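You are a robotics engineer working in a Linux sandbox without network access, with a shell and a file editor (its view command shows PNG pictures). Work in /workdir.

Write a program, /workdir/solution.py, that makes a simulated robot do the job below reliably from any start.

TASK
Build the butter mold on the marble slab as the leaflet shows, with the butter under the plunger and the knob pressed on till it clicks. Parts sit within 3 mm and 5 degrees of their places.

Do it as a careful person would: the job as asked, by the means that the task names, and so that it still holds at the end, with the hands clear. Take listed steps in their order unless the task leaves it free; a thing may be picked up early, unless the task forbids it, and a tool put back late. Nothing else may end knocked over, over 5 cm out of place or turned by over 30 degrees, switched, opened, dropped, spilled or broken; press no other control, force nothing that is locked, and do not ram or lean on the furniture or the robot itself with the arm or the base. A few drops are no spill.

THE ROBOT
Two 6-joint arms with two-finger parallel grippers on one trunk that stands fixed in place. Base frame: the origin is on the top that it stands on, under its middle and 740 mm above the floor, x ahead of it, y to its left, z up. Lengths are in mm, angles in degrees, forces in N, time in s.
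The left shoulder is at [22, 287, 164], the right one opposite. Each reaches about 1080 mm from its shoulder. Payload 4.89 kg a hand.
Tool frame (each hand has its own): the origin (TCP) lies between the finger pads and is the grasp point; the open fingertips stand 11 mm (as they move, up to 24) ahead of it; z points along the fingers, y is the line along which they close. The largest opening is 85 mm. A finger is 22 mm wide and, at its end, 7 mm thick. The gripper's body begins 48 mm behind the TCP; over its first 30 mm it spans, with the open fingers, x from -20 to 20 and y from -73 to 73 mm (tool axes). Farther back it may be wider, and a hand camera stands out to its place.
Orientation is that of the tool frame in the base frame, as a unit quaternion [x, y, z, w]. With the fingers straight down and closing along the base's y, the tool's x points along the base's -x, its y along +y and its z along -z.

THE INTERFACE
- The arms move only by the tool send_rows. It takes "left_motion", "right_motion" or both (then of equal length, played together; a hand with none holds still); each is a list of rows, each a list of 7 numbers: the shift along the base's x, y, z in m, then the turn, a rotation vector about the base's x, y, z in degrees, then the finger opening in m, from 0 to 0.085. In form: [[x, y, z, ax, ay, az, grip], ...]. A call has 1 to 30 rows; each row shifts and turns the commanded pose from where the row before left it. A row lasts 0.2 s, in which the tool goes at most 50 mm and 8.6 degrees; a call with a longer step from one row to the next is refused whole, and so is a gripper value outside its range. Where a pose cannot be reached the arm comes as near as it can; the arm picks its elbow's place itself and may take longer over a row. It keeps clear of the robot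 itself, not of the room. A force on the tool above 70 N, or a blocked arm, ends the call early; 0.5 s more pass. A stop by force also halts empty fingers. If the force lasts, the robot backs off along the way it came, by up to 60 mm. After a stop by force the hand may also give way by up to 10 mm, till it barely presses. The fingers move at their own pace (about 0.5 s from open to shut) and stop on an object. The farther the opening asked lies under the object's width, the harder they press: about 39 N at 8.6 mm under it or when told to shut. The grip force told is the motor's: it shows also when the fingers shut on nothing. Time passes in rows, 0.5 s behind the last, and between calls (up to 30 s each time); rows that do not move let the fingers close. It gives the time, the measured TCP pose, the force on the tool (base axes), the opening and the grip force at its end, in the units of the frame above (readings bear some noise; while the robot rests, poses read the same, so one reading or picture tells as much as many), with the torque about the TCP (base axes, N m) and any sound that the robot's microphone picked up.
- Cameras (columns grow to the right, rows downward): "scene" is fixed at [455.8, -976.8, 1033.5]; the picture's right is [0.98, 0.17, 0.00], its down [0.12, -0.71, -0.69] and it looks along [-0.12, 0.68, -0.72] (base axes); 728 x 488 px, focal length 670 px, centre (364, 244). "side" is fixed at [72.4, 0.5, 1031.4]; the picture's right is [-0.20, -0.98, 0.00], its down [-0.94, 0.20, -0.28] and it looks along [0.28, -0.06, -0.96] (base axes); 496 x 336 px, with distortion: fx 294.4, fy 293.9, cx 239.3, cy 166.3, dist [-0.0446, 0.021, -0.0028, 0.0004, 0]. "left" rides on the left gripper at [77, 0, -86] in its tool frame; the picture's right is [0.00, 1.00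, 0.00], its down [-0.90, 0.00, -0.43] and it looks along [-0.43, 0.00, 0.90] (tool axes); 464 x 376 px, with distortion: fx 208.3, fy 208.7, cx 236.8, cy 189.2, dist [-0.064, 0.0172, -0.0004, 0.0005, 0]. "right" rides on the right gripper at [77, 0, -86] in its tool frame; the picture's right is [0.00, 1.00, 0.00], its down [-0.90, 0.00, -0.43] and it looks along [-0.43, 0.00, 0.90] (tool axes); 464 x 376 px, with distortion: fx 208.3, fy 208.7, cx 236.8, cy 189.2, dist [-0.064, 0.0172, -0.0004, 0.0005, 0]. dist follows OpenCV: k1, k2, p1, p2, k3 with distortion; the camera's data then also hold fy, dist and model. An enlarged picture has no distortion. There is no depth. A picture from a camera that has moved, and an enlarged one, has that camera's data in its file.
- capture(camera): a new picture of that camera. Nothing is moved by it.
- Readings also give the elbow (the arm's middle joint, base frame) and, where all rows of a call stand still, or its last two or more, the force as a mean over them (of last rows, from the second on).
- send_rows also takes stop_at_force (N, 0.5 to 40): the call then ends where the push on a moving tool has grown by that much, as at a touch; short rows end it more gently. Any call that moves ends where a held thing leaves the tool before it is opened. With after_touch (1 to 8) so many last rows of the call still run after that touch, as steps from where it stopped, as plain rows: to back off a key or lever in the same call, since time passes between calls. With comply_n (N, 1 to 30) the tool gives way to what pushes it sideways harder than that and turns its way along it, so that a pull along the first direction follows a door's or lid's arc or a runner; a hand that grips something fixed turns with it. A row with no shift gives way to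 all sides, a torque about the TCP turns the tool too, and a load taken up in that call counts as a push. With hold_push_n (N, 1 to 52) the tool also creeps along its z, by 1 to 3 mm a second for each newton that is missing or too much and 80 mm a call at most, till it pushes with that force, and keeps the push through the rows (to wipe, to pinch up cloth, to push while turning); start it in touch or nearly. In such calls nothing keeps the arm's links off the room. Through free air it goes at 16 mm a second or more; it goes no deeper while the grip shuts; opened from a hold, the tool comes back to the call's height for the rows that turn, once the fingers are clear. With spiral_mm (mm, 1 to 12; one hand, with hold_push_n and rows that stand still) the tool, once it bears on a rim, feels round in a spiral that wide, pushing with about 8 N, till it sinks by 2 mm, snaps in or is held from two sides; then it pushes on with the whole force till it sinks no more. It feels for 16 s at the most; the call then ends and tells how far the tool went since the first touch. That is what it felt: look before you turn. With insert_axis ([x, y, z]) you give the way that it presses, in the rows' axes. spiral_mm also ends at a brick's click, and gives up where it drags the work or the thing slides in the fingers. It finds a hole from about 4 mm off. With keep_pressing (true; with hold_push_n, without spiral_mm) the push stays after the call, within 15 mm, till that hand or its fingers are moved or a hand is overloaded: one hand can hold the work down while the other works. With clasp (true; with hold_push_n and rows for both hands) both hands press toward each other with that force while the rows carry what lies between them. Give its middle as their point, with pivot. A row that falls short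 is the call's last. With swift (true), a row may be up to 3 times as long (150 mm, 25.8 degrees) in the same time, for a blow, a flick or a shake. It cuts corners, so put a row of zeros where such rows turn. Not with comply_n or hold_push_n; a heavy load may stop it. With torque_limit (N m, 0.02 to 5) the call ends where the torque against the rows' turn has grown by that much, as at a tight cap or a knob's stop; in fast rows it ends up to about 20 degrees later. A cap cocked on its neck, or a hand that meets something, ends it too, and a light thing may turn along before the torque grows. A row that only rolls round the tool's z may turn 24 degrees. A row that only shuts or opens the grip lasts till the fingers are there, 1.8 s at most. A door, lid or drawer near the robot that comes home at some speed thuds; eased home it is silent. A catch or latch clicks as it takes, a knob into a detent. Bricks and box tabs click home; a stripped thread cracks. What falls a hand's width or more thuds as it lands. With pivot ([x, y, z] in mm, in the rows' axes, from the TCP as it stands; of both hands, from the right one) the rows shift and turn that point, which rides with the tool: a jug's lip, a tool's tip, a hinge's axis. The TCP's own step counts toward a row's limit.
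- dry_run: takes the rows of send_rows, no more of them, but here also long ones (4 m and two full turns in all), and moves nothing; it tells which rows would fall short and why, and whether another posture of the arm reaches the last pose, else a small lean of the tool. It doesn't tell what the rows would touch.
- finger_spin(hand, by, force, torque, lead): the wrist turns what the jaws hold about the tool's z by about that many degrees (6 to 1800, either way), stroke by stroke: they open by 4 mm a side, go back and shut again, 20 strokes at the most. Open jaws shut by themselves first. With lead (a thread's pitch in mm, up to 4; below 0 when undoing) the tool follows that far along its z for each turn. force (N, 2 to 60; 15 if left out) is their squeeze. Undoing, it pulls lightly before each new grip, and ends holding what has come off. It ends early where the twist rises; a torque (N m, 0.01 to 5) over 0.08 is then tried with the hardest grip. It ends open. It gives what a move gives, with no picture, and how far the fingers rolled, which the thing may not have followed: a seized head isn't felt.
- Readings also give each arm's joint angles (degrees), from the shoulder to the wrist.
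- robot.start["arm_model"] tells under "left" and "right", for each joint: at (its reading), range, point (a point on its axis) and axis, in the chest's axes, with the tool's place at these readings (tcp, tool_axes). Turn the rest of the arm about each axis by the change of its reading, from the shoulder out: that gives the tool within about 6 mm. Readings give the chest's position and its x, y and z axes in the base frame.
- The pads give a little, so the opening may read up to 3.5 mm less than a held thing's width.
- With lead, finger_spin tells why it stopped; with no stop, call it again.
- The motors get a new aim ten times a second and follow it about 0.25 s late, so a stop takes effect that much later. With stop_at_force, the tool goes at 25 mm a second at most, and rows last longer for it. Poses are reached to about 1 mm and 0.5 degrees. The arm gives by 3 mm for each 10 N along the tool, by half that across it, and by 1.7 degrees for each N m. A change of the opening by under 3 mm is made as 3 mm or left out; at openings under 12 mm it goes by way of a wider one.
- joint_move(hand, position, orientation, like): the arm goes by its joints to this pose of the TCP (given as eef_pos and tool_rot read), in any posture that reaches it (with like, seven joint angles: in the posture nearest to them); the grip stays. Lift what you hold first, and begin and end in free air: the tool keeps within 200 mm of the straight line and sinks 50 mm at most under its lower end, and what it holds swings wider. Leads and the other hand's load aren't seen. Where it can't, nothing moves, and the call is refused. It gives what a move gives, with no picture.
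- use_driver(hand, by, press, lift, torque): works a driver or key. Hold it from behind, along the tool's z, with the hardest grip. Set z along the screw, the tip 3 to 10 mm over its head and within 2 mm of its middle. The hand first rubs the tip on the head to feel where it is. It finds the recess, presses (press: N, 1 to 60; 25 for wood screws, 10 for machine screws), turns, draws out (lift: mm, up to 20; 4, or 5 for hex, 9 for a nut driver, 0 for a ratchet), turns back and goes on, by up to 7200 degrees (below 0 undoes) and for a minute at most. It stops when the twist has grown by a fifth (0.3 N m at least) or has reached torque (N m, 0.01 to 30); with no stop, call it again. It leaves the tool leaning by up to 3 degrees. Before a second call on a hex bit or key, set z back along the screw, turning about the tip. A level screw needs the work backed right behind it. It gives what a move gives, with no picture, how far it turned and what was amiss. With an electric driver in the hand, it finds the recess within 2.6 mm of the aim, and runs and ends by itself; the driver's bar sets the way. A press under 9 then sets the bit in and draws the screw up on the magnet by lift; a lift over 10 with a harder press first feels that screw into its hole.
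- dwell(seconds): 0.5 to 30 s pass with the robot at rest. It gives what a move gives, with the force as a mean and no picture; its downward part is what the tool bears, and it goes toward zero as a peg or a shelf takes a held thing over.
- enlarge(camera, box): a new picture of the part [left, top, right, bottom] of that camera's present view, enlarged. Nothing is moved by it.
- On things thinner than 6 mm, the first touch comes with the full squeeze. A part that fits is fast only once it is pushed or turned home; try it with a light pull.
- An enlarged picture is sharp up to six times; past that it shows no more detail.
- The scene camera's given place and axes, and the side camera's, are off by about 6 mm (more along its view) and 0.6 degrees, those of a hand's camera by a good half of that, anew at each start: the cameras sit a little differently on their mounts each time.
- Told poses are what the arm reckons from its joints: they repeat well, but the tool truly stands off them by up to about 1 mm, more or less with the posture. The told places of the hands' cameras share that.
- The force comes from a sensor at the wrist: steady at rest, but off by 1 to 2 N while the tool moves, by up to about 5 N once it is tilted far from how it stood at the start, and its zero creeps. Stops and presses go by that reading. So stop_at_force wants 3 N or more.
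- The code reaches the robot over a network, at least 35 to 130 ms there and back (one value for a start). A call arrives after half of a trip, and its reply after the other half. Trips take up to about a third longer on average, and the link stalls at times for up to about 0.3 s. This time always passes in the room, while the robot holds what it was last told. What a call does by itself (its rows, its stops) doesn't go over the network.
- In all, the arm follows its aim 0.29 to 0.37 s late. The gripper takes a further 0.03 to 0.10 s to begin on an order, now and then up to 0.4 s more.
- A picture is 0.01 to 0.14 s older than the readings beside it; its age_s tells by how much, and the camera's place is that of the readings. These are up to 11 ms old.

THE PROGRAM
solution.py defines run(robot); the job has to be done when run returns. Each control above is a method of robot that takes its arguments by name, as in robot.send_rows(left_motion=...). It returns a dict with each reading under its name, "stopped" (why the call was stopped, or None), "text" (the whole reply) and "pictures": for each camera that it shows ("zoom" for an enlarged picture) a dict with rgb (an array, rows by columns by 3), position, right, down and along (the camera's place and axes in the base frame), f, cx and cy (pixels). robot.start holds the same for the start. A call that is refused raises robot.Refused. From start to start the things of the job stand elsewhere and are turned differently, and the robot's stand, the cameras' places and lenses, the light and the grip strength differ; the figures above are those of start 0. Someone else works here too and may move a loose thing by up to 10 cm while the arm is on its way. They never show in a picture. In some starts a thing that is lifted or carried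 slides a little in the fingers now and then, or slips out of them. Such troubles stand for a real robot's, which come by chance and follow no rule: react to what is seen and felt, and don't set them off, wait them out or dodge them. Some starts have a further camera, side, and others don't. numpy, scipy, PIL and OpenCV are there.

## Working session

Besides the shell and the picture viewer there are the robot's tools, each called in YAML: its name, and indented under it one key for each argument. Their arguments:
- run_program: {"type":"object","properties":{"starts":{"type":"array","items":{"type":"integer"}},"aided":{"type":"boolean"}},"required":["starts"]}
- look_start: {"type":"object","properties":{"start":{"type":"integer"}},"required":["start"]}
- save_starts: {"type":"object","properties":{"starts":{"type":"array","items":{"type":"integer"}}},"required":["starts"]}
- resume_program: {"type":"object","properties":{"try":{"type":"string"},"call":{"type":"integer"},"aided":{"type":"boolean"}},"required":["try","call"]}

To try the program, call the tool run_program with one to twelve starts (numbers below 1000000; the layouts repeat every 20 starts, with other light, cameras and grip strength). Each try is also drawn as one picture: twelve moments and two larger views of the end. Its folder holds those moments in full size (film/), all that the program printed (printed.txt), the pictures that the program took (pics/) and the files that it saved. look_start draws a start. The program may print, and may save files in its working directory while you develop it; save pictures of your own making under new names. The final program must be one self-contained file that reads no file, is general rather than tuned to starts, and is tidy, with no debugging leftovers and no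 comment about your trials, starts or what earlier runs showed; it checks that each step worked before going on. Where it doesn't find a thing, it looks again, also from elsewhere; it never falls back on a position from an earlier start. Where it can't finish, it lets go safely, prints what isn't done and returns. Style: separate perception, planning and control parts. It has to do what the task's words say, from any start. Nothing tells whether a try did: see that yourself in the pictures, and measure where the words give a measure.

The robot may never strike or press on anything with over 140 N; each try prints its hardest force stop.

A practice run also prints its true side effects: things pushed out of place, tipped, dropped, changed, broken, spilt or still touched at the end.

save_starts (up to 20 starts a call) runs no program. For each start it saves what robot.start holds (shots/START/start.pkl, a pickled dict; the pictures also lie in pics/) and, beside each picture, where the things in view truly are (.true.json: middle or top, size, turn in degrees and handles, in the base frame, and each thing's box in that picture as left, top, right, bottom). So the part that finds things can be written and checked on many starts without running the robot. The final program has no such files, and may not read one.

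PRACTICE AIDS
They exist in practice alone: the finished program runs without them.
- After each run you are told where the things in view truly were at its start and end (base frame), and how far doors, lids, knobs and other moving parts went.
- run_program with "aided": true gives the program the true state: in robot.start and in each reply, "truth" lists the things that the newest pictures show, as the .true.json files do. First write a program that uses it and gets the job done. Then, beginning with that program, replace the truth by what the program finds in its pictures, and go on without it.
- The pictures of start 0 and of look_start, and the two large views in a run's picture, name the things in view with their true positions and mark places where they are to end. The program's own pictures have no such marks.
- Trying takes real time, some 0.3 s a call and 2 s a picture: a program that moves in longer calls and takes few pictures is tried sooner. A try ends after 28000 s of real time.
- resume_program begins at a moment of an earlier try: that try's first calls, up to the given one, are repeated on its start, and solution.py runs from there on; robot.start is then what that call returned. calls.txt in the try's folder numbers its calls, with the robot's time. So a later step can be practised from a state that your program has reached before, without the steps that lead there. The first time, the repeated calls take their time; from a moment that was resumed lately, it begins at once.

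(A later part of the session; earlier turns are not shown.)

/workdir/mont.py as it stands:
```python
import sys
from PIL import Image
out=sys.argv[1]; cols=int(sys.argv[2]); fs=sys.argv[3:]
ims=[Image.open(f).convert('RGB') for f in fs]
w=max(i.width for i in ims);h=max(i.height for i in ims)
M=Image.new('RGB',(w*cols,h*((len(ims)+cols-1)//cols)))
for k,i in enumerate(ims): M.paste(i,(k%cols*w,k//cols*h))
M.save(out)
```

run_program:
  starts: [9]
  aided: true

```text
start 9: the program ran to its end; ended at 30 s after 37 calls; force stops 0; side effects: none; picture: runs/003_start9/film.png
truly, at the start (base frame, mm): marble slab middle [321.0, 119.0, 14.0], turned -84.0 degrees; long mold board middle [407.0, 395.0, 38.0], turned -78.0 degrees; short mold board middle [355.0, 383.0, 42.0], turned -78.0 degrees; long mold board middle [302.0, 372.0, 38.0], turned -78.0 degrees; short mold board middle [249.0, 360.0, 42.0], turned -78.0 degrees; cold butter block middle [371.0, -106.0, 23.0], turned -81.0 degrees; butter plunger middle [389.0, -261.0, 42.0], turned -83.0 degrees; mold yoke middle [242.0, -242.0, 14.0], turned 15.0 degrees; plunger knob middle [299.0, -104.0, 26.0], turned 55.0 degrees; butter mold leaflet middle [599.0, 90.0, 133.0], turned -90.0 degrees; ball of twine middle [626.0, 660.0, 35.0], turned -160.0 degrees; green parts board middle [311.0, -172.0, 9.0], turned -81.0 degrees; green rack board middle [328.0, 378.0, 10.0], turned -78.0 degrees
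truly, at the end (base frame, mm): marble slab middle [321.0, 119.0, 14.0], turned -84.0 degrees; long mold board middle [407.0, 395.0, 38.0], turned -78.0 degrees; short mold board middle [355.0, 383.0, 42.0], turned -78.0 degrees; long mold board middle [302.0, 372.0, 38.0], turned -78.0 degrees; short mold board middle [249.0, 360.0, 42.0], turned -78.0 degrees; cold butter block middle [371.0, -106.0, 23.0], turned -81.0 degrees; butter plunger middle [389.0, -261.0, 42.0], turned -83.0 degrees; mold yoke middle [242.0, -242.0, 14.0], turned 15.0 degrees; plunger knob middle [299.0, -104.0, 26.0], turned 55.0 degrees; green rack board middle [328.0, 378.0, 10.0], turned -78.0 degrees; green parts board middle [311.0, -172.0, 9.0], turned -81.0 degrees; notebook middle [581.0, -400.0, 7.0], turned -86.0 degrees; butter mold leaflet middle [599.0, 90.0, 133.0], turned -90.0 degrees
pped', 'text', '6.67 times; it has an f, cx and cy of its own', 'truth', 'pictures']
lf3_w ['stopped', 'text', 'taken', 'truth', 'pictures']
lf3 ['stopped', 'text', '6.45 times; it has an f, cx and cy of its own', 'truth', 'pictures']
lf4_w ['stopped', 'text', 'taken', 'truth', 'pictures']
lf4 ['stopped', 'text', '4.99 times; it has an f, cx and cy of its own', 'truth', 'pictures']
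lf5_w ['stopped', 'text', 'taken', 'truth', 'pictures']
lf5 ['stopped', 'text', '5.04 times; it has an f, cx and cy of its own', 'truth', 'pictures']
right asked [361. 119. 150.] got [361.0, 118.7, 150.5] None 12.3 [48.4, 20.5, 0.0, 95.1, 115.6, 90.3, 48.2]
slab_w ['stopped', 'text', 'taken', 'truth', 'pictures']
slab ['stopped', 'text', '2.07 times; it has an f, cx and cy of its own', 'truth', 'pictures']
right asked [ 319. -242.  130.] got [318.1, -242.3, 130.3] None 15.7 [9.1, -22.5, 0.0, 140.5, 117.9, 89.9, 9.4]
yoke_w ['stopped', 'text', 'taken', 'truth', 'pictures']
yoke ['stopped', 'text', '2.60 times; it has an f, cx and cy of its own', 'truth', 'pictures']
right asked [ 369. -261.  130.] got [369.3, -261.2, 129.0] None 17.7 [4.4, -15.9, 0.0, 136.9, 121.2, 89.9, 4.2]
plunger_w ['stopped', 'text', 'taken', 'truth', 'pictures']
plunger ['stopped', 'text', '3.34 times; it has an f, cx and cy of its own', 'truth', 'pictures']
right asked [ 279. -104.  130.] got [278.6, -103.9, 130.5] None 20.3 [34.9, -9.4, 0.0, 131.8, 122.2, 90.0, 35.2]
knob_w ['stopped', 'text', 'taken', 'truth', 'pictures']
knob ['stopped', 'text', '6.79 times; it has an f, cx and cy of its own', 'truth', 'pictures']
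right asked [ 351. -106.  130.] got [351.5, -105.9, 129.8] None 22.4 [28.8, -2.7, 0.0, 126.3, 123.6, 89.7, 28.6]
butter_w ['stopped', 'text', 'taken', 'truth', 'pictures']
butter ['stopped', 'text', '3.96 times; it has an f, cx and cy of its own', 'truth', 'pictures']
right asked [ 400 -300  320] got [399.5, -299.5, 320.0] None 25.4 [-2.1, -21.8, 0.0, 111.4, 89.7, 90.3, -2.3]
left asked [388. 378. 200.] got [387.9, 377.7, 200.8] None 27.1 [-16.6, -24.2, 0.0, 130.4, 106.1, 90.0, -16.6]
rack_w ['stopped', 'text', 'taken', 'truth', 'pictures']
rack ['stopped', 'text', '1.87 times; it has an f, cx and cy of its own', 'truth', 'pictures']
left asked [228. 378. 130.] got [285.3, 377.8, 155.1] None 28.9 [-35.8, -62.1, 0.0, 150.7, 99.0, 82.4, -35.1]
rack2_w ['stopped', 'text', 'taken', 'truth', 'pictures']
rack2 ['stopped', 'text', '2.31 times; it has an f, cx and cy of its own', 'truth', 'pictures']
```

```bash
cd /workdir/runs/003_start9; python3 ../../mont.py /tmp/m.png 3 lf0.png lf1.png lf2.png lf3.png lf4.png lf5.png; python3 -c "
from PIL import Image
Image.open('/tmp/m.png').rotate(180).save('/tmp/m.png')";  python3 ../../mont.py /tmp/m2.png 3 slab.png yoke.png plunger.png knob.png butter.png rack.png rack2.png slab_w.png yoke_w.png
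```

```text
(no output)
```

View /tmp/m.png

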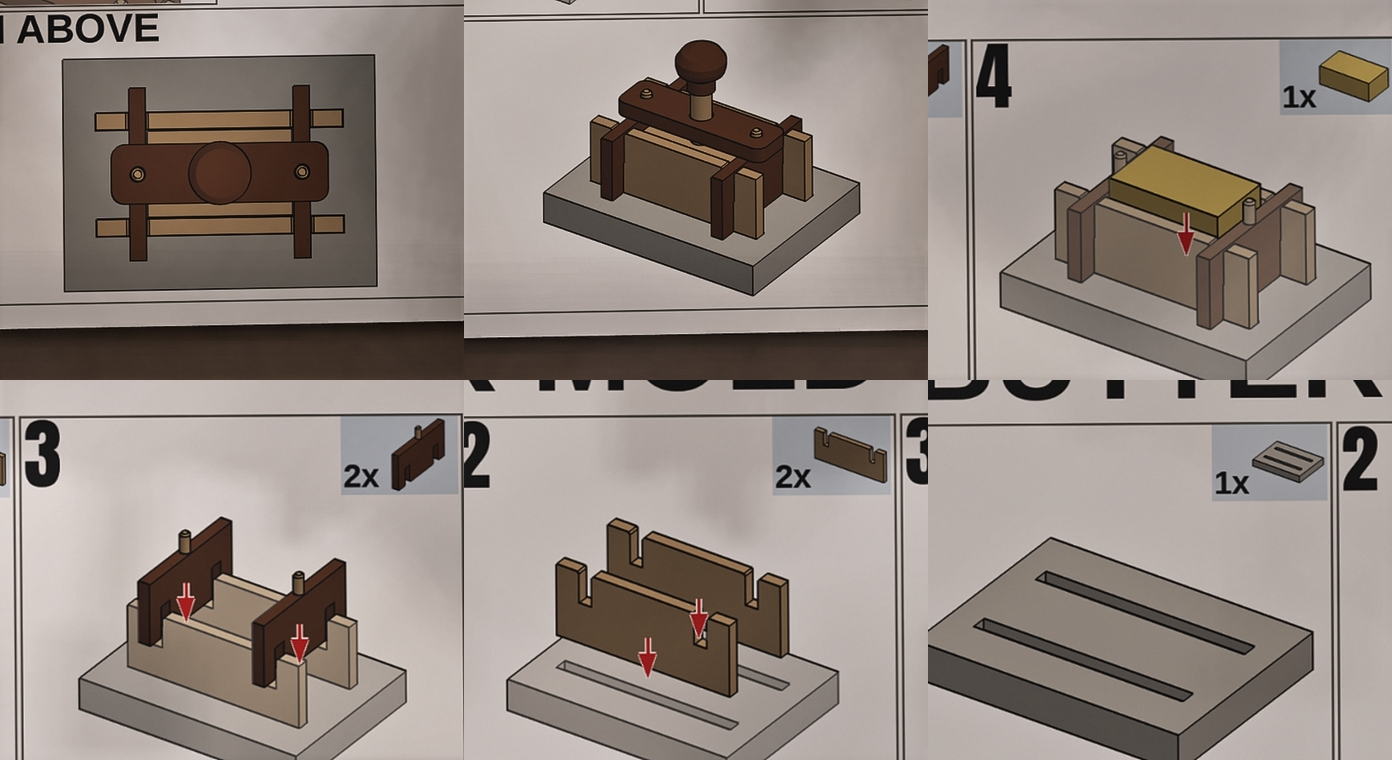

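View /tmp/m2.png

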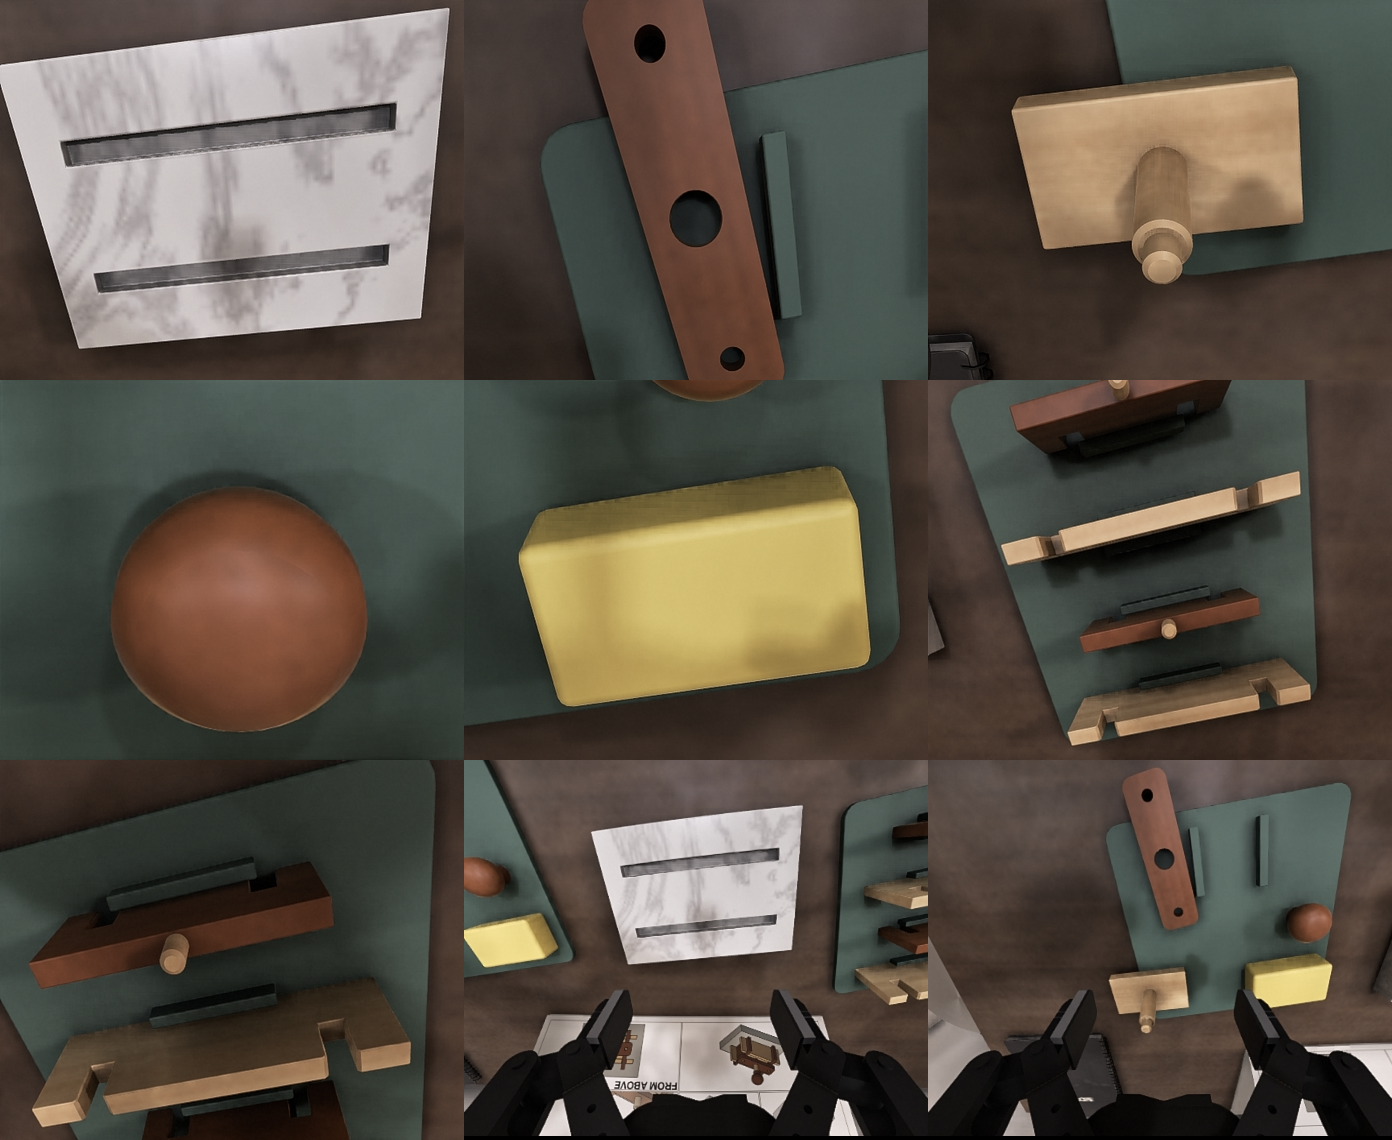

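```bash
cd /workdir; cat > solution.py <<'E'
import numpy as np, pickle
from scipy.spatial.transform import Rotation as Ro
from PIL import Image
def down(yaw, pitch=0):
    R0=np.diag([-1.,1,-1])
    return (Ro.from_euler('z',yaw,degrees=True)*Ro.from_euler('y',pitch,degrees=True)).as_matrix()@R0
class A:
    def __init__(s,robot): s.r=robot; s.last=robot.start
    def pose(s,h): return np.array(s.last[h+'_eef_pos']),Ro.from_quat(s.last[h+'_tool_rot']).as_matrix()
    def move(s,h,p,R,g=85,**k):
        p0,R0=s.pose(h); d=np.array(p,float)-p0; rv=Ro.from_matrix(R@R0.T).as_rotvec(degrees=True)
        n=int(max(1,np.ceil(np.linalg.norm(d)/45),np.ceil(np.linalg.norm(rv)/8)))
        rows=[[*(d/n/1000),*(rv/n),g/1000]]*n+[[0]*6+[g/1000]]*2
        s.last=s.r.send_rows(**{h+'_motion':[list(map(float,r)) for r in rows]},**k)
        print(h,'asked',np.round(p,1),'got',s.last[h+'_eef_pos'],s.last['stopped'],s.last['clock'],s.last[h+'_joint angles'])
        return s.last
    def dry(s,h,poses,g=85):
        p0,R0=s.pose(h); rows=[]
        for p,R in poses:
            rows.append([*((np.array(p,float)-p0)/1000),*Ro.from_matrix(R@R0.T).as_rotvec(degrees=True),g/1000]); p0,R0=np.array(p,float),R
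        r=s.r.dry_run(**{h+'_motion':[list(map(float,r)) for r in rows]})
        return r
def run(robot):
    a=A(robot); D={}
    a.move('left',[400,500,330],down(0))
    a.move('right',[400,-300,330],down(0))
    first=True
    for (x,y) in [(208,-354),(96,-281),(184,-288),(204,-284),(240,-273),(171,-243),(120,-161),(143,-128),(200,-400),(250,-400),(198,315),(437,340),(407,395)]:
        for yaw in (0,90,-90):
            r=a.dry('right',[([x,y,150],down(yaw)),([x,y,15],down(yaw))])
            if first: print(r); first=False
            print('right',x,y,yaw,r['text'].replace('\n',' | '))
    for (x,y) in [(198,315),(204,326),(161,246),(218,333),(252,313),(249,360),(208,-354),(96,-281),(440,-400)]:
        for yaw in (0,90,-90):
            r=a.dry('left',[([x,y,170],down(yaw)),([x,y,50],down(yaw))])
            print('left',x,y,yaw,r['text'].replace('\n',' | '))
E
```

```text
(no output)
```

run_program:
  starts: [0]

```text
start 0: the program ran to its end; ended at 13 s after 68 calls; force stops 0; side effects: none; picture: runs/004_start0/film.png
truly, at the start (base frame, mm): marble slab middle [317.0, -57.0, 14.0], turned -92.0 degrees; long mold board middle [437.0, 214.0, 38.0], turned -93.0 degrees; short mold board middle [383.0, 217.0, 42.0], turned -93.0 degrees; long mold board middle [329.0, 220.0, 38.0], turned -93.0 degrees; short mold board middle [275.0, 223.0, 42.0], turned -93.0 degrees; cold butter block middle [420.0, -265.0, 23.0], turned 19.0 degrees; butter plunger middle [449.0, -412.0, 39.0], turned 28.0 degrees; mold yoke middle [208.0, -354.0, 13.0], turned 122.0 degrees; plunger knob middle [322.0, -252.0, 26.0], turned -88.0 degrees; butter mold leaflet middle [597.0, -40.0, 133.0], turned -90.0 degrees; green rack board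 middle [356.0, 219.0, 10.0], turned -93.0 degrees; notebook middle [581.0, -550.0, 7.0], turned -86.0 degrees; green parts board middle [326.0, -297.0, 9.0], turned -88.0 degrees; ball of twine middle [626.0, 510.0, 35.0], turned -160.0 degrees
truly, at the end (base frame, mm): marble slab middle [317.0, -57.0, 14.0], turned -92.0 degrees; long mold board middle [437.0, 214.0, 38.0], turned -93.0 degrees; short mold board middle [383.0, 217.0, 42.0], turned -93.0 degrees; long mold board middle [329.0, 220.0, 38.0], turned -93.0 degrees; short mold board middle [275.0, 223.0, 42.0], turned -93.0 degrees; cold butter block middle [420.0, -265.0, 23.0], turned 19.0 degrees; butter plunger middle [449.0, -412.0, 39.0], turned 28.0 degrees; mold yoke middle [208.0, -354.0, 13.0], turned 122.0 degrees; plunger knob middle [322.0, -252.0, 26.0], turned -88.0 degrees; green parts board middle [326.0, -297.0, 9.0], turned -88.0 degrees; ball of twine middle [626.0, 510.0, 35.0], turned -160.0 degrees; butter mold leaflet middle [597.0, -40.0, 133.0], turned -90.0 degrees; green rack board middle [356.0, 219.0, 10.0], turned -93.0 degrees; notebook middle [581.0, -550.0, 7.0], turned -86.0 degrees
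0.0, 15.0, 0.0] degrees about the base axes)
left 249 360 90 left hand would fall short: row 2 (row 2: the arm would meet the robot's body; short by 118.0 mm and 0.0 degrees; no clear posture reaches the last pose from here; it does with the tool turned by [-11.0, 11.0, 0.0] degrees about the base axes)
left 249 360 -90 left hand would fall short: row 2 (row 2: the arm would meet the robot's body; short by 118.0 mm and 0.0 degrees; no clear posture reaches the last pose from here; it does with the tool turned by [0.0, 15.0, 0.0] degrees about the base axes)
left 208 -354 0 left hand would fall short: row 2 (row 2: the arm would meet the other arm; short by 90.0 mm and 0.0 degrees; no clear posture reaches the last pose from here; it does with the tool turned by [-21.0, 21.0, 0.0] degrees about the base axes)
left 208 -354 90 left hand would fall short: row 2 (row 2: the arm would meet the other arm; short by 103.0 mm and 0.0 degrees; another posture of the arm reaches the last pose)
left 208 -354 -90 left hand would fall short: row 2 (row 2: the arm would meet the other arm; short by 103.0 mm and 0.0 degrees; another posture of the arm reaches the last pose)
left 96 -281 0 left hand would fall short: row 1, 2 (row 1: the arm would meet the other arm; short by 113.0 mm and 0.0 degrees; no clear posture reaches the last pose from here)
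left 96 -281 90 left hand would fall short: row 1, 2 (row 1: the arm would meet the other arm; short by 95.0 mm and 10.0 degrees; no clear posture reaches the last pose from here)
left 96 -281 -90 left hand would fall short: row 1, 2 (row 1: the arm would meet the other arm; short by 118.0 mm and 12.0 degrees; no clear posture reaches the last pose from here)
left 440 -400 0 left hand would fall short: row 1, 2 (row 1: the arm would meet the other arm; short by 209.0 mm and 0.0 degrees; no clear posture reaches the last pose from here; it does with the tool turned by [-30.0, 0.0, 0.0] degrees about the base axes)
left 440 -400 90 left hand would fall short: row 1, 2 (row 1: the arm would meet the other arm; short by 211.0 mm and 21.0 degrees; no clear posture reaches the last pose from here; it does with the tool turned by [0.0, -30.0, 0.0] degrees about the base axes)
left 440 -400 -90 left hand would fall short: row 1, 2 (row 1: the arm would meet the other arm; short by 209.0 mm and 21.0 degrees; no clear posture reaches the last pose from here; it does with the tool turned by [0.0, -30.0, 0.0] degrees about the base axes)
```

```bash
cd /workdir; cut -c1-420 runs/004_start0/printed.txt
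```

```text
left asked [400 500 330] got [400.2, 500.0, 329.7] None 3.0 [-35.8, -23.4, 0.0, 110.8, 87.4, 90.0, -35.9]
right asked [ 400 -300  330] got [399.7, -300.2, 329.4] None 5.3 [-2.4, -21.8, 0.0, 109.9, 88.2, 90.0, -2.3]
{'stopped': None, 'text': "right hand would fall short: row 1, 2 (row 1: the arm would meet the robot's body; short by 18.0 mm and 0.0 degrees; no clear posture reaches the last pose from here; it does with the tool turned by [-21.0, 21.0, 0.0] degrees about the base axes)", 'right hand would fall short': "row 1, 2 (row 1: the arm would meet the robot's body; short by 18.0 mm and 0.0 degrees; no clear posture reaches
right 208 -354 0 right hand would fall short: row 1, 2 (row 1: the arm would meet the robot's body; short by 18.0 mm and 0.0 degrees; no clear posture reaches the last pose from here; it does with the tool turned by [-21.0, 21.0, 0.0] degrees about the base axes)
right 208 -354 90 right hand would fall short: row 1, 2 (row 1: the arm would meet the robot's body; short by 47.0 mm and 16.0 degrees; no clear posture reaches the last pose from here; it does with the tool turned by [-21.0, 21.0, 0.0] degrees about the base axes)
right 208 -354 -90 right hand would fall short: row 1, 2 (row 1: the arm would meet the robot's body; short by 39.0 mm and 13.0 degrees; no clear posture reaches the last pose from here; it does with the tool turned by [0.0, 30.0, 0.0] degrees about the base axes)
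right 96 -281 0 right hand would fall short: row 1, 2 (row 1: the arm would meet the robot's body; short by 59.0 mm and 0.0 degrees; no clear posture reaches the last pose from here)
right 96 -281 90 right hand would fall short: row 1, 2 (row 1: the arm would meet the robot's body; short by 111.0 mm and 29.0 degrees; no clear posture reaches the last pose from here; it does with the tool turned by [-30.0, 0.0, 0.0] degrees about the base axes)
right 96 -281 -90 right hand would fall short: row 1, 2 (row 1: the arm would meet the robot's body; short by 111.0 mm and 29.0 degrees; no clear posture reaches the last pose from here; it does with the tool turned by [-11.0, -11.0, 0.0] degrees about the base axes)
right 184 -288 0 right hand would fall short: row 1, 2 (row 1: the arm would meet the robot's body; short by 7.0 mm and 0.0 degrees; no clear posture reaches the last pose from here; it does with the tool turned by [-30.0, 0.0, 0.0] degrees about the base axes)
right 184 -288 90 right hand would fall short: row 1, 2 (row 1: the arm would meet the robot's body; short by 35.0 mm and 11.0 degrees; no clear posture reaches the last pose from here; it does with the tool turned by [-11.0, -11.0, 0.0] degrees about the base axes)
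right 184 -288 -90 right hand would fall short: row 1, 2 (row 1: the arm would meet the robot's body; short by 36.0 mm and 11.0 degrees; no clear posture reaches the last pose from here; it does with the tool turned by [-11.0, -11.0, 0.0] degrees about the base axes)
right 204 -284 0 right hand would fall short: row 2 (row 2: the arm would meet the robot's body; short by 127.0 mm and 0.0 degrees; no clear posture reaches the last pose from here; it does with the tool turned by [-11.0, 11.0, 0.0] degrees about the base axes)
right 204 -284 90 right hand would fall short: row 1, 2 (row 1: the arm would meet the robot's body; short by 14.0 mm and 5.0 degrees; another posture of the arm reaches the last pose)
right 204 -284 -90 right hand would fall short: row 1, 2 (row 1: the arm would meet the robot's body; short by 15.0 mm and 5.0 degrees; another posture of the arm reaches the last pose)
right 240 -273 0 right hand would fall short: row 2 (row 2: the arm would meet the robot's body; short by 31.0 mm and 0.0 degrees; no clear posture reaches the last pose from here; it does with the tool turned by [-15.0, 0.0, 0.0] degrees about the base axes)
right 240 -273 90 right hand would fall short: row 2 (row 2: the arm would meet the robot's body; short by 31.0 mm and 0.0 degrees; no clear posture reaches the last pose from here; it does with the tool turned by [0.0, -15.0, 0.0] degrees about the base axes)
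right 240 -273 -90 right hand would fall short: row 2 (row 2: the arm would meet the robot's body; short by 32.0 mm and 0.0 degrees; no clear posture reaches the last pose from here; it does with the tool turned by [0.0, 15.0, 0.0] degrees about the base axes)
right 171 -243 0 right hand would fall short: row 2 (row 2: the arm would meet the robot's body; short by 108.0 mm and 0.0 degrees; no clear posture reaches the last pose from here; it does with the tool turned by [-15.0, 0.0, 0.0] degrees about the base axes)
right 171 -243 90 right hand would fall short: row 2 (row 2: the arm would meet the robot's body; short by 127.0 mm and 0.0 degrees; another posture of the arm reaches the last pose)
right 171 -243 -90 right hand would fall short: row 2 (row 2: the arm would meet the robot's body; short by 132.0 mm and 0.0 degrees; another posture of the arm reaches the last pose)
right 120 -161 0 every row is in reach
right 120 -161 90 every row is in reach
right 120 -161 -90 every row is in reach
right 143 -128 0 every row is in reach
right 143 -128 90 every row is in reach
right 143 -128 -90 every row is in reach
right 200 -400 0 right hand would fall short: row 1, 2 (row 1: the arm would meet the robot's body; short by 52.0 mm and 0.0 degrees; no clear posture reaches the last pose from here; it does with the tool turned by [0.0, 30.0, 0.0] degrees about the base axes)
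right 200 -400 90 right hand would fall short: row 1, 2 (row 1: the arm would meet the robot's body; short by 70.0 mm and 21.0 degrees; no clear posture reaches the last pose from here)
right 200 -400 -90 right hand would fall short: row 1, 2 (row 1: the arm would meet the robot's body; short by 53.0 mm and 17.0 degrees; no clear posture reaches the last pose from here)
right 250 -400 0 right hand would fall short: row 2 (row 2: the arm would meet the robot's body; short by 105.0 mm and 0.0 degrees; no clear posture reaches the last pose from here; it does with the tool turned by [-15.0, 0.0, 0.0] degrees about the base axes)
right 250 -400 90 right hand would fall short: row 1, 2 (row 1: the arm would meet the robot's body; short by 10.0 mm and 3.0 degrees; another posture of the arm reaches the last pose)
right 250 -400 -90 right hand would fall short: row 1, 2 (row 1: the arm would meet the robot's body; short by 5.0 mm and 2.0 degrees; another posture of the arm reaches the last pose)
right 198 315 0 right hand would fall short: row 1, 2 (row 1: the arm would meet the other arm; short by 108.0 mm and 0.0 degrees; no clear posture reaches the last pose from here)
right 198 315 90 right hand would fall short: row 1, 2 (row 1: the arm would meet the other arm; short by 138.0 mm and 19.0 degrees; no clear posture reaches the last pose from here)
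right 198 315 -90 right hand would fall short: row 1, 2 (row 1: the arm would meet the other arm; short by 106.0 mm and 14.0 degrees; no clear posture reaches the last pose from here)
right 437 340 0 every row is in reach
right 437 340 90 every row is in reach
right 437 340 -90 every row is in reach
right 407 395 0 right hand would fall short: row 1, 2 (row 1: the arm would meet the other arm; short by 13.0 mm and 0.0 degrees; another posture of the arm reaches the last pose)
right 407 395 90 right hand would fall short: row 1, 2 (row 1: the arm would meet the other arm; short by 13.0 mm and 2.0 degrees; another posture of the arm reaches the last pose)
right 407 395 -90 right hand would fall short: row 1, 2 (row 1: the arm would meet the other arm; short by 12.0 mm and 1.0 degrees; another posture of the arm reaches the last pose)
left 198 315 0 left hand would fall short: row 2 (row 2: the arm would meet the robot's body; short by 111.0 mm and 0.0 degrees; no clear posture reaches the last pose from here; it does with the tool turned by [0.0, 30.0, 0.0] degrees about the base axes)
left 198 315 90 left hand would fall short: row 1, 2 (row 1: the arm would meet the robot's body; short by 52.0 mm and 14.0 degrees; no clear posture reaches the last pose from here; it does with the tool turned by [11.0, 11.0, 0.0] degrees about the base axes)
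left 198 315 -90 left hand would fall short: row 1, 2 (row 1: the arm would meet the robot's body; short by 65.0 mm and 18.0 degrees; no clear posture reaches the last pose from here; it does with the tool turned by [11.0, 11.0, 0.0] degrees about the base axes)
left 204 326 0 left hand would fall short: row 2 (row 2: the arm would meet the robot's body; short by 110.0 mm and 0.0 degrees; no clear posture reaches the last pose from here; it does with the tool turned by [0.0, 30.0, 0.0] degrees about the base axes)
left 204 326 90 left hand would fall short: row 1, 2 (row 1: the arm would meet the robot's body; short by 47.0 mm and 13.0 degrees; no clear posture reaches the last pose from here; it does with the tool turned by [11.0, 11.0, 0.0] degrees about the base axes)
left 204 326 -90 left hand would fall short: row 1, 2 (row 1: the arm would meet the robot's body; short by 60.0 mm and 17.0 degrees; no clear posture reaches the last pose from here; it does with the tool turned by [11.0, 11.0, 0.0] degrees about the base axes)
left 161 246 0 left hand would fall short: row 2 (row 2: the arm would meet the robot's body; short by 86.0 mm and 0.0 degrees; no clear posture reaches the last pose from here; it does with the tool turned by [11.0, 11.0, 0.0] degrees about the base axes)
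left 161 246 90 left hand would fall short: row 1, 2 (row 1: the arm would meet the robot's body; short by 62.0 mm and 14.0 degrees; no clear posture reaches the last pose from here; it does with the tool turned by [0.0, -15.0, 0.0] degrees about the base axes)
left 161 246 -90 left hand would fall short: row 1, 2 (row 1: the arm would meet the robot's body; short by 67.0 mm and 15.0 degrees; no clear posture reaches the last pose from here; it does with the tool turned by [11.0, 11.0, 0.0] degrees about the base axes)
left 218 333 0 left hand would fall short: row 2 (row 2: the arm would meet the robot's body; short by 105.0 mm and 0.0 degrees; no clear posture reaches the last pose from here; it does with the tool turned by [0.0, 30.0, 0.0] degrees about the base axes)
left 218 333 90 left hand would fall short: row 1, 2 (row 1: the arm would meet the robot's body; short by 30.0 mm and 9.0 degrees; no clear posture reaches the last pose from here; it does with the tool turned by [11.0, 11.0, 0.0] degrees about the base axes)
left 218 333 -90 left hand would fall short: row 1, 2 (row 1: the arm would meet the robot's body; short by 42.0 mm and 13.0 degrees; no clear posture reaches the last pose from here; it does with the tool turned by [11.0, 11.0, 0.0] degrees about the base axes)
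left 252 313 0 left hand would fall short: row 2 (row 2: the arm would meet the robot's body; short by 53.0 mm and 0.0 degrees; no clear posture reaches the last pose from here; it does with the tool turned by [0.0, 15.0, 0.0] degrees about the base axes)
left 252 313 90 left hand would fall short: row 2 (row 2: the arm would meet the robot's body; short by 9.0 mm and 0.0 degrees; no clear posture reaches the last pose from here; it does with the tool turned by [-11.0, 11.0, 0.0] degrees about the base axes)
left 252 313 -90 left hand would fall short: row 2 (row 2: the arm would meet the robot's body; short by 9.0 mm and 0.0 degrees; no clear posture reaches the last pose from here; it does with the tool turned by [0.0, 15.0, 0.0] degrees about the base axes)
left 249 360 0 left hand would fall short: row 2 (row 2: the arm would meet the robot's body; short by 84.0 mm and 0.0 degrees; no clear posture reaches the last pose from here; it does with the tool turned by [0.0, 15.0, 0.0] degrees about the base axes)
left 249 360 90 left hand would fall short: row 2 (row 2: the arm would meet the robot's body; short by 118.0 mm and 0.0 degrees; no clear posture reaches the last pose from here; it does with the tool turned by [-11.0, 11.0, 0.0] degrees about the base axes)
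left 249 360 -90 left hand would fall short: row 2 (row 2: the arm would meet the robot's body; short by 118.0 mm and 0.0 degrees; no clear posture reaches the last pose from here; it does with the tool turned by [0.0, 15.0, 0.0] degrees about the base axes)
left 208 -354 0 left hand would fall short: row 2 (row 2: the arm would meet the other arm; short by 90.0 mm and 0.0 degrees; no clear posture reaches the last pose from here; it does with the tool turned by [-21.0, 21.0, 0.0] degrees about the base axes)
left 208 -354 90 left hand would fall short: row 2 (row 2: the arm would meet the other arm; short by 103.0 mm and 0.0 degrees; another posture of the arm reaches the last pose)
left 208 -354 -90 left hand would fall short: row 2 (row 2: the arm would meet the other arm; short by 103.0 mm and 0.0 degrees; another posture of the arm reaches the last pose)
left 96 -281 0 left hand would fall short: row 1, 2 (row 1: the arm would meet the other arm; short by 113.0 mm and 0.0 degrees; no clear posture reaches the last pose from here)
left 96 -281 90 left hand would fall short: row 1, 2 (row 1: the arm would meet the other arm; short by 95.0 mm and 10.0 degrees; no clear posture reaches the last pose from here)
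left 96 -281 -90 left hand would fall short: row 1, 2 (row 1: the arm would meet the other arm; short by 118.0 mm and 12.0 degrees; no clear posture reaches the last pose from here)
left 440 -400 0 left hand would fall short: row 1, 2 (row 1: the arm would meet the other arm; short by 209.0 mm and 0.0 degrees; no clear posture reaches the last pose from here; it does with the tool turned by [-30.0, 0.0, 0.0] degrees about the base axes)
left 440 -400 90 left hand would fall short: row 1, 2 (row 1: the arm would meet the other arm; short by 211.0 mm and 21.0 degrees; no clear posture reaches the last pose from here; it does with the tool turned by [0.0, -30.0, 0.0] degrees about the base axes)
left 440 -400 -90 left hand would fall short: row 1, 2 (row 1: the arm would meet the other arm; short by 209.0 mm and 21.0 degrees; no clear posture reaches the last pose from here; it does with the tool turned by [0.0, -30.0, 0.0] degrees about the base axes)
```

```bash
cd /workdir; cat > /tmp/k.py <<'E'
import pickle,numpy as np
from scipy.spatial.transform import Rotation as Ro
np.set_printoptions(precision=2,suppress=True)
for s in (0,7):
  d=pickle.load(open(f'shots/{s}/start.pkl','rb'))
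  for h in ('left','right'):
    m=d['arm_model'][h]; P=np.array(m['point']);A=np.array(m['axis']);q=np.array(m['at']); tcp=np.array(m['tcp']);R=np.array(m['tool_axes']).T
    for i in range(7):
        if i==2: continue
        r=Ro.from_rotvec(A[i]*-q[i],degrees=True); c=P[i].copy()
        P[i+1:]=r.apply(P[i+1:]-c)+c; A[i+1:]=r.apply(A[i+1:]); tcp=r.apply(tcp-c)+c; R=r.as_matrix()@R
    print(s,h,np.c_[P,A].round(1).tolist(),tcp,R.round(2).tolist())
for s in range(20):
  d=pickle.load(open(f'shots/{s}/start.pkl','rb'))
  print(s,d['arm_model']['left']['point'][0],d['arm_model']['right']['point'][0],d['pictures']['side']['position'],d['pictures']['scene']['position'],d['pictures']['left']['f'],d['pictures']['right']['f'],d['pictures']['left']['rgb'].shape)
E
python3 /tmp/k.py; python3 mont.py /tmp/m.png 3 shots/{1,6,10,15,17,18}/pics/000_side.png
```

```text
0 left [[60.0, 420.0, 0.0, 0.0, 0.0, -1.0], [59.9, 282.0, 0.0, 0.0, 1.0, 0.0], [59.9, 282.0, 0.0, 0.0, 0.0, 0.0], [60.0, 413.0, 425.1, 0.0, 1.0, 0.0], [60.0, 413.0, 817.1, -0.0, -1.0, 0.0], [60.0, 286.0, 817.1, 1.0, -0.0, -0.0], [160.0, 186.0, 817.0, 0.0, 1.0, -0.0]] [159.98  43.9  817.1 ] [[-1.0, -0.0, -0.0], [0.0, -0.0, -1.0], [0.0, -1.0, 0.0]]
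0 right [[60.0, -420.0, 0.0, 0.0, 0.0, 1.0], [60.0, -282.0, 0.0, -0.0, 1.0, 0.0], [60.0, -282.0, 0.0, 0.0, 0.0, 0.0], [60.0, -413.0, 425.1, -0.0, 1.0, 0.0], [59.9, -413.0, 817.1, 0.0, -1.0, 0.0], [59.9, -286.0, 817.1, -1.0, -0.0, -0.0], [160.0, -186.0, 817.1, -0.0, 1.0, 0.0]] [159.91 -43.91 817.12] [[-1.0, -0.0, -0.0], [-0.0, -0.0, 1.0], [-0.0, 1.0, 0.0]]
7 left [[60.0, 420.0, 0.0, 0.0, 0.0, -1.0], [60.0, 282.0, 0.0, 0.0, 1.0, 0.0], [60.0, 282.0, 0.0, 0.0, 0.0, 0.0], [60.0, 413.0, 425.0, 0.0, 1.0, 0.0], [59.9, 413.1, 817.1, -0.0, -1.0, 0.0], [59.9, 286.0, 817.1, 1.0, -0.0, -0.0], [159.9, 186.0, 817.0, 0.0, 1.0, -0.0]] [159.92  44.   817.03] [[-1.0, -0.0, -0.0], [0.0, -0.0, -1.0], [0.0, -1.0, 0.0]]
7 right [[60.0, -420.0, 0.0, 0.0, 0.0, 1.0], [60.0, -282.0, 0.0, 0.0, 1.0, 0.0], [60.0, -282.0, 0.0, 0.0, 0.0, 0.0], [60.0, -413.0, 425.0, 0.0, 1.0, 0.0], [60.1, -413.0, 817.0, -0.0, -1.0, -0.0], [60.2, -286.0, 817.0, -1.0, 0.0, 0.0], [160.1, -186.0, 817.1, -0.0, 1.0, -0.0]] [160.15 -44.03 817.04] [[-1.0, 0.0, -0.0], [-0.0, 0.0, 1.0], [0.0, 1.0, -0.0]]
0 [60.0, 420.0, 0.0] [60.0, -420.0, 0.0] [  72.4    0.5 1031.4] [ 455.8 -976.8 1033.5] 208.3 208.3 (376, 464, 3)
1 [60.0, 420.0, 0.0] [60.0, -420.0, 0.0] [-46.5 691.2 709. ] [ 290.5 -661.1  708.8] 208.3 208.3 (376, 464, 3)
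2 [60.0, 420.0, 0.0] [60.0, -420.0, 0.0] [-45.5 111.1 998.3] [ 293.1 -690.1  679.3] 208.3 208.3 (376, 464, 3)
3 [60.0, 420.0, 0.0] [60.0, -420.0, 0.0] [ 190.1   56.7 1048.4] [  10.9 -670.8  681.8] 208.3 208.3 (376, 464, 3)
4 [60.0, 420.0, 0.0] [60.0, -420.0, 0.0] [ 299.6  145.8 1041.8] [ 104.6 -666.1  645.5] 208.3 208.3 (376, 464, 3)
5 [60.0, 420.0, 0.0] [60.0, -420.0, 0.0] [ 64.  305.9 986.4] [  260.2 -1052.2  1387.8] 208.3 208.3 (376, 464, 3)
6 [60.0, 420.0, 0.0] [60.0, -420.0, 0.0] [ 148.6   53.2 1144.8] [-87.4  -4.9 845.8] 208.3 208.3 (376, 464, 3)
7 [60.0, 420.0, 0.0] [60.0, -420.0, 0.0] [  49.7  -67.3 1029.2] [198.  729.8 646.4] 208.3 208.3 (376, 464, 3)
8 [60.0, 420.0, 0.0] [60.0, -420.0, 0.0] [ -99.1  -22.  1020.5] [174.5 772.1 721.6] 208.3 208.3 (376, 464, 3)
9 [60.0, 420.0, 0.0] [60.0, -420.0, 0.0] [  40.5 -140.8 1095. ] [ 293.8 -714.4  678.7] 208.3 208.3 (376, 464, 3)
10 [60.0, 420.0, 0.0] [60.0, -420.0, 0.0] [  10.    74.8 1021.9] [ 339.5  776.1 1094.2] 208.3 208.3 (376, 464, 3)
11 [60.0, 420.0, 0.0] [60.0, -420.0, 0.0] [  20.2  -16.3 1026.7] [265.  541.7 876.5] 208.3 208.3 (376, 464, 3)
12 [60.0, 420.0, 0.0] [60.0, -420.0, 0.0] [-137.   211.9 1299.1] [  306.  -1025.   1378.5] 208.3 208.3 (376, 464, 3)
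13 [60.0, 420.0, 0.0] [60.0, -420.0, 0.0] [ 207.1   86.5 1074.4] [ 68.4 772.5 635.6] 208.3 208.3 (376, 464, 3)
14 [60.0, 420.0, 0.0] [60.0, -420.0, 0.0] [   1.  -135.4 1045.7] [138.3 804.4 700.3] 208.3 208.3 (376, 464, 3)
15 [60.0, 420.0, 0.0] [60.0, -420.0, 0.0] [  2.4  12.9 986.9] [ 159.4 -719.   686.6] 208.3 208.3 (376, 464, 3)
16 [60.0, 420.0, 0.0] [60.0, -420.0, 0.0] [ -47.7 -131.4 1058.9] [  429.2 -1162.4  1359. ] 208.3 208.3 (376, 464, 3)
17 [60.0, 420.0, 0.0] [60.0, -420.0, 0.0] [   4.7 -784.6  364.1] [-331.5 -667.4  994.8] 208.3 208.3 (376, 464, 3)
18 [60.0, 420.0, 0.0] [60.0, -420.0, 0.0] [  41.7   86.3 1047.9] [ 300.1 -648.2  713.6] 208.3 208.3 (376, 464, 3)
19 [60.0, 420.0, 0.0] [60.0, -420.0, 0.0] [  46.8  -38.3 1018.6] [ 52.8 744.2 653.3] 208.3 208.3 (376, 464, 3)
```

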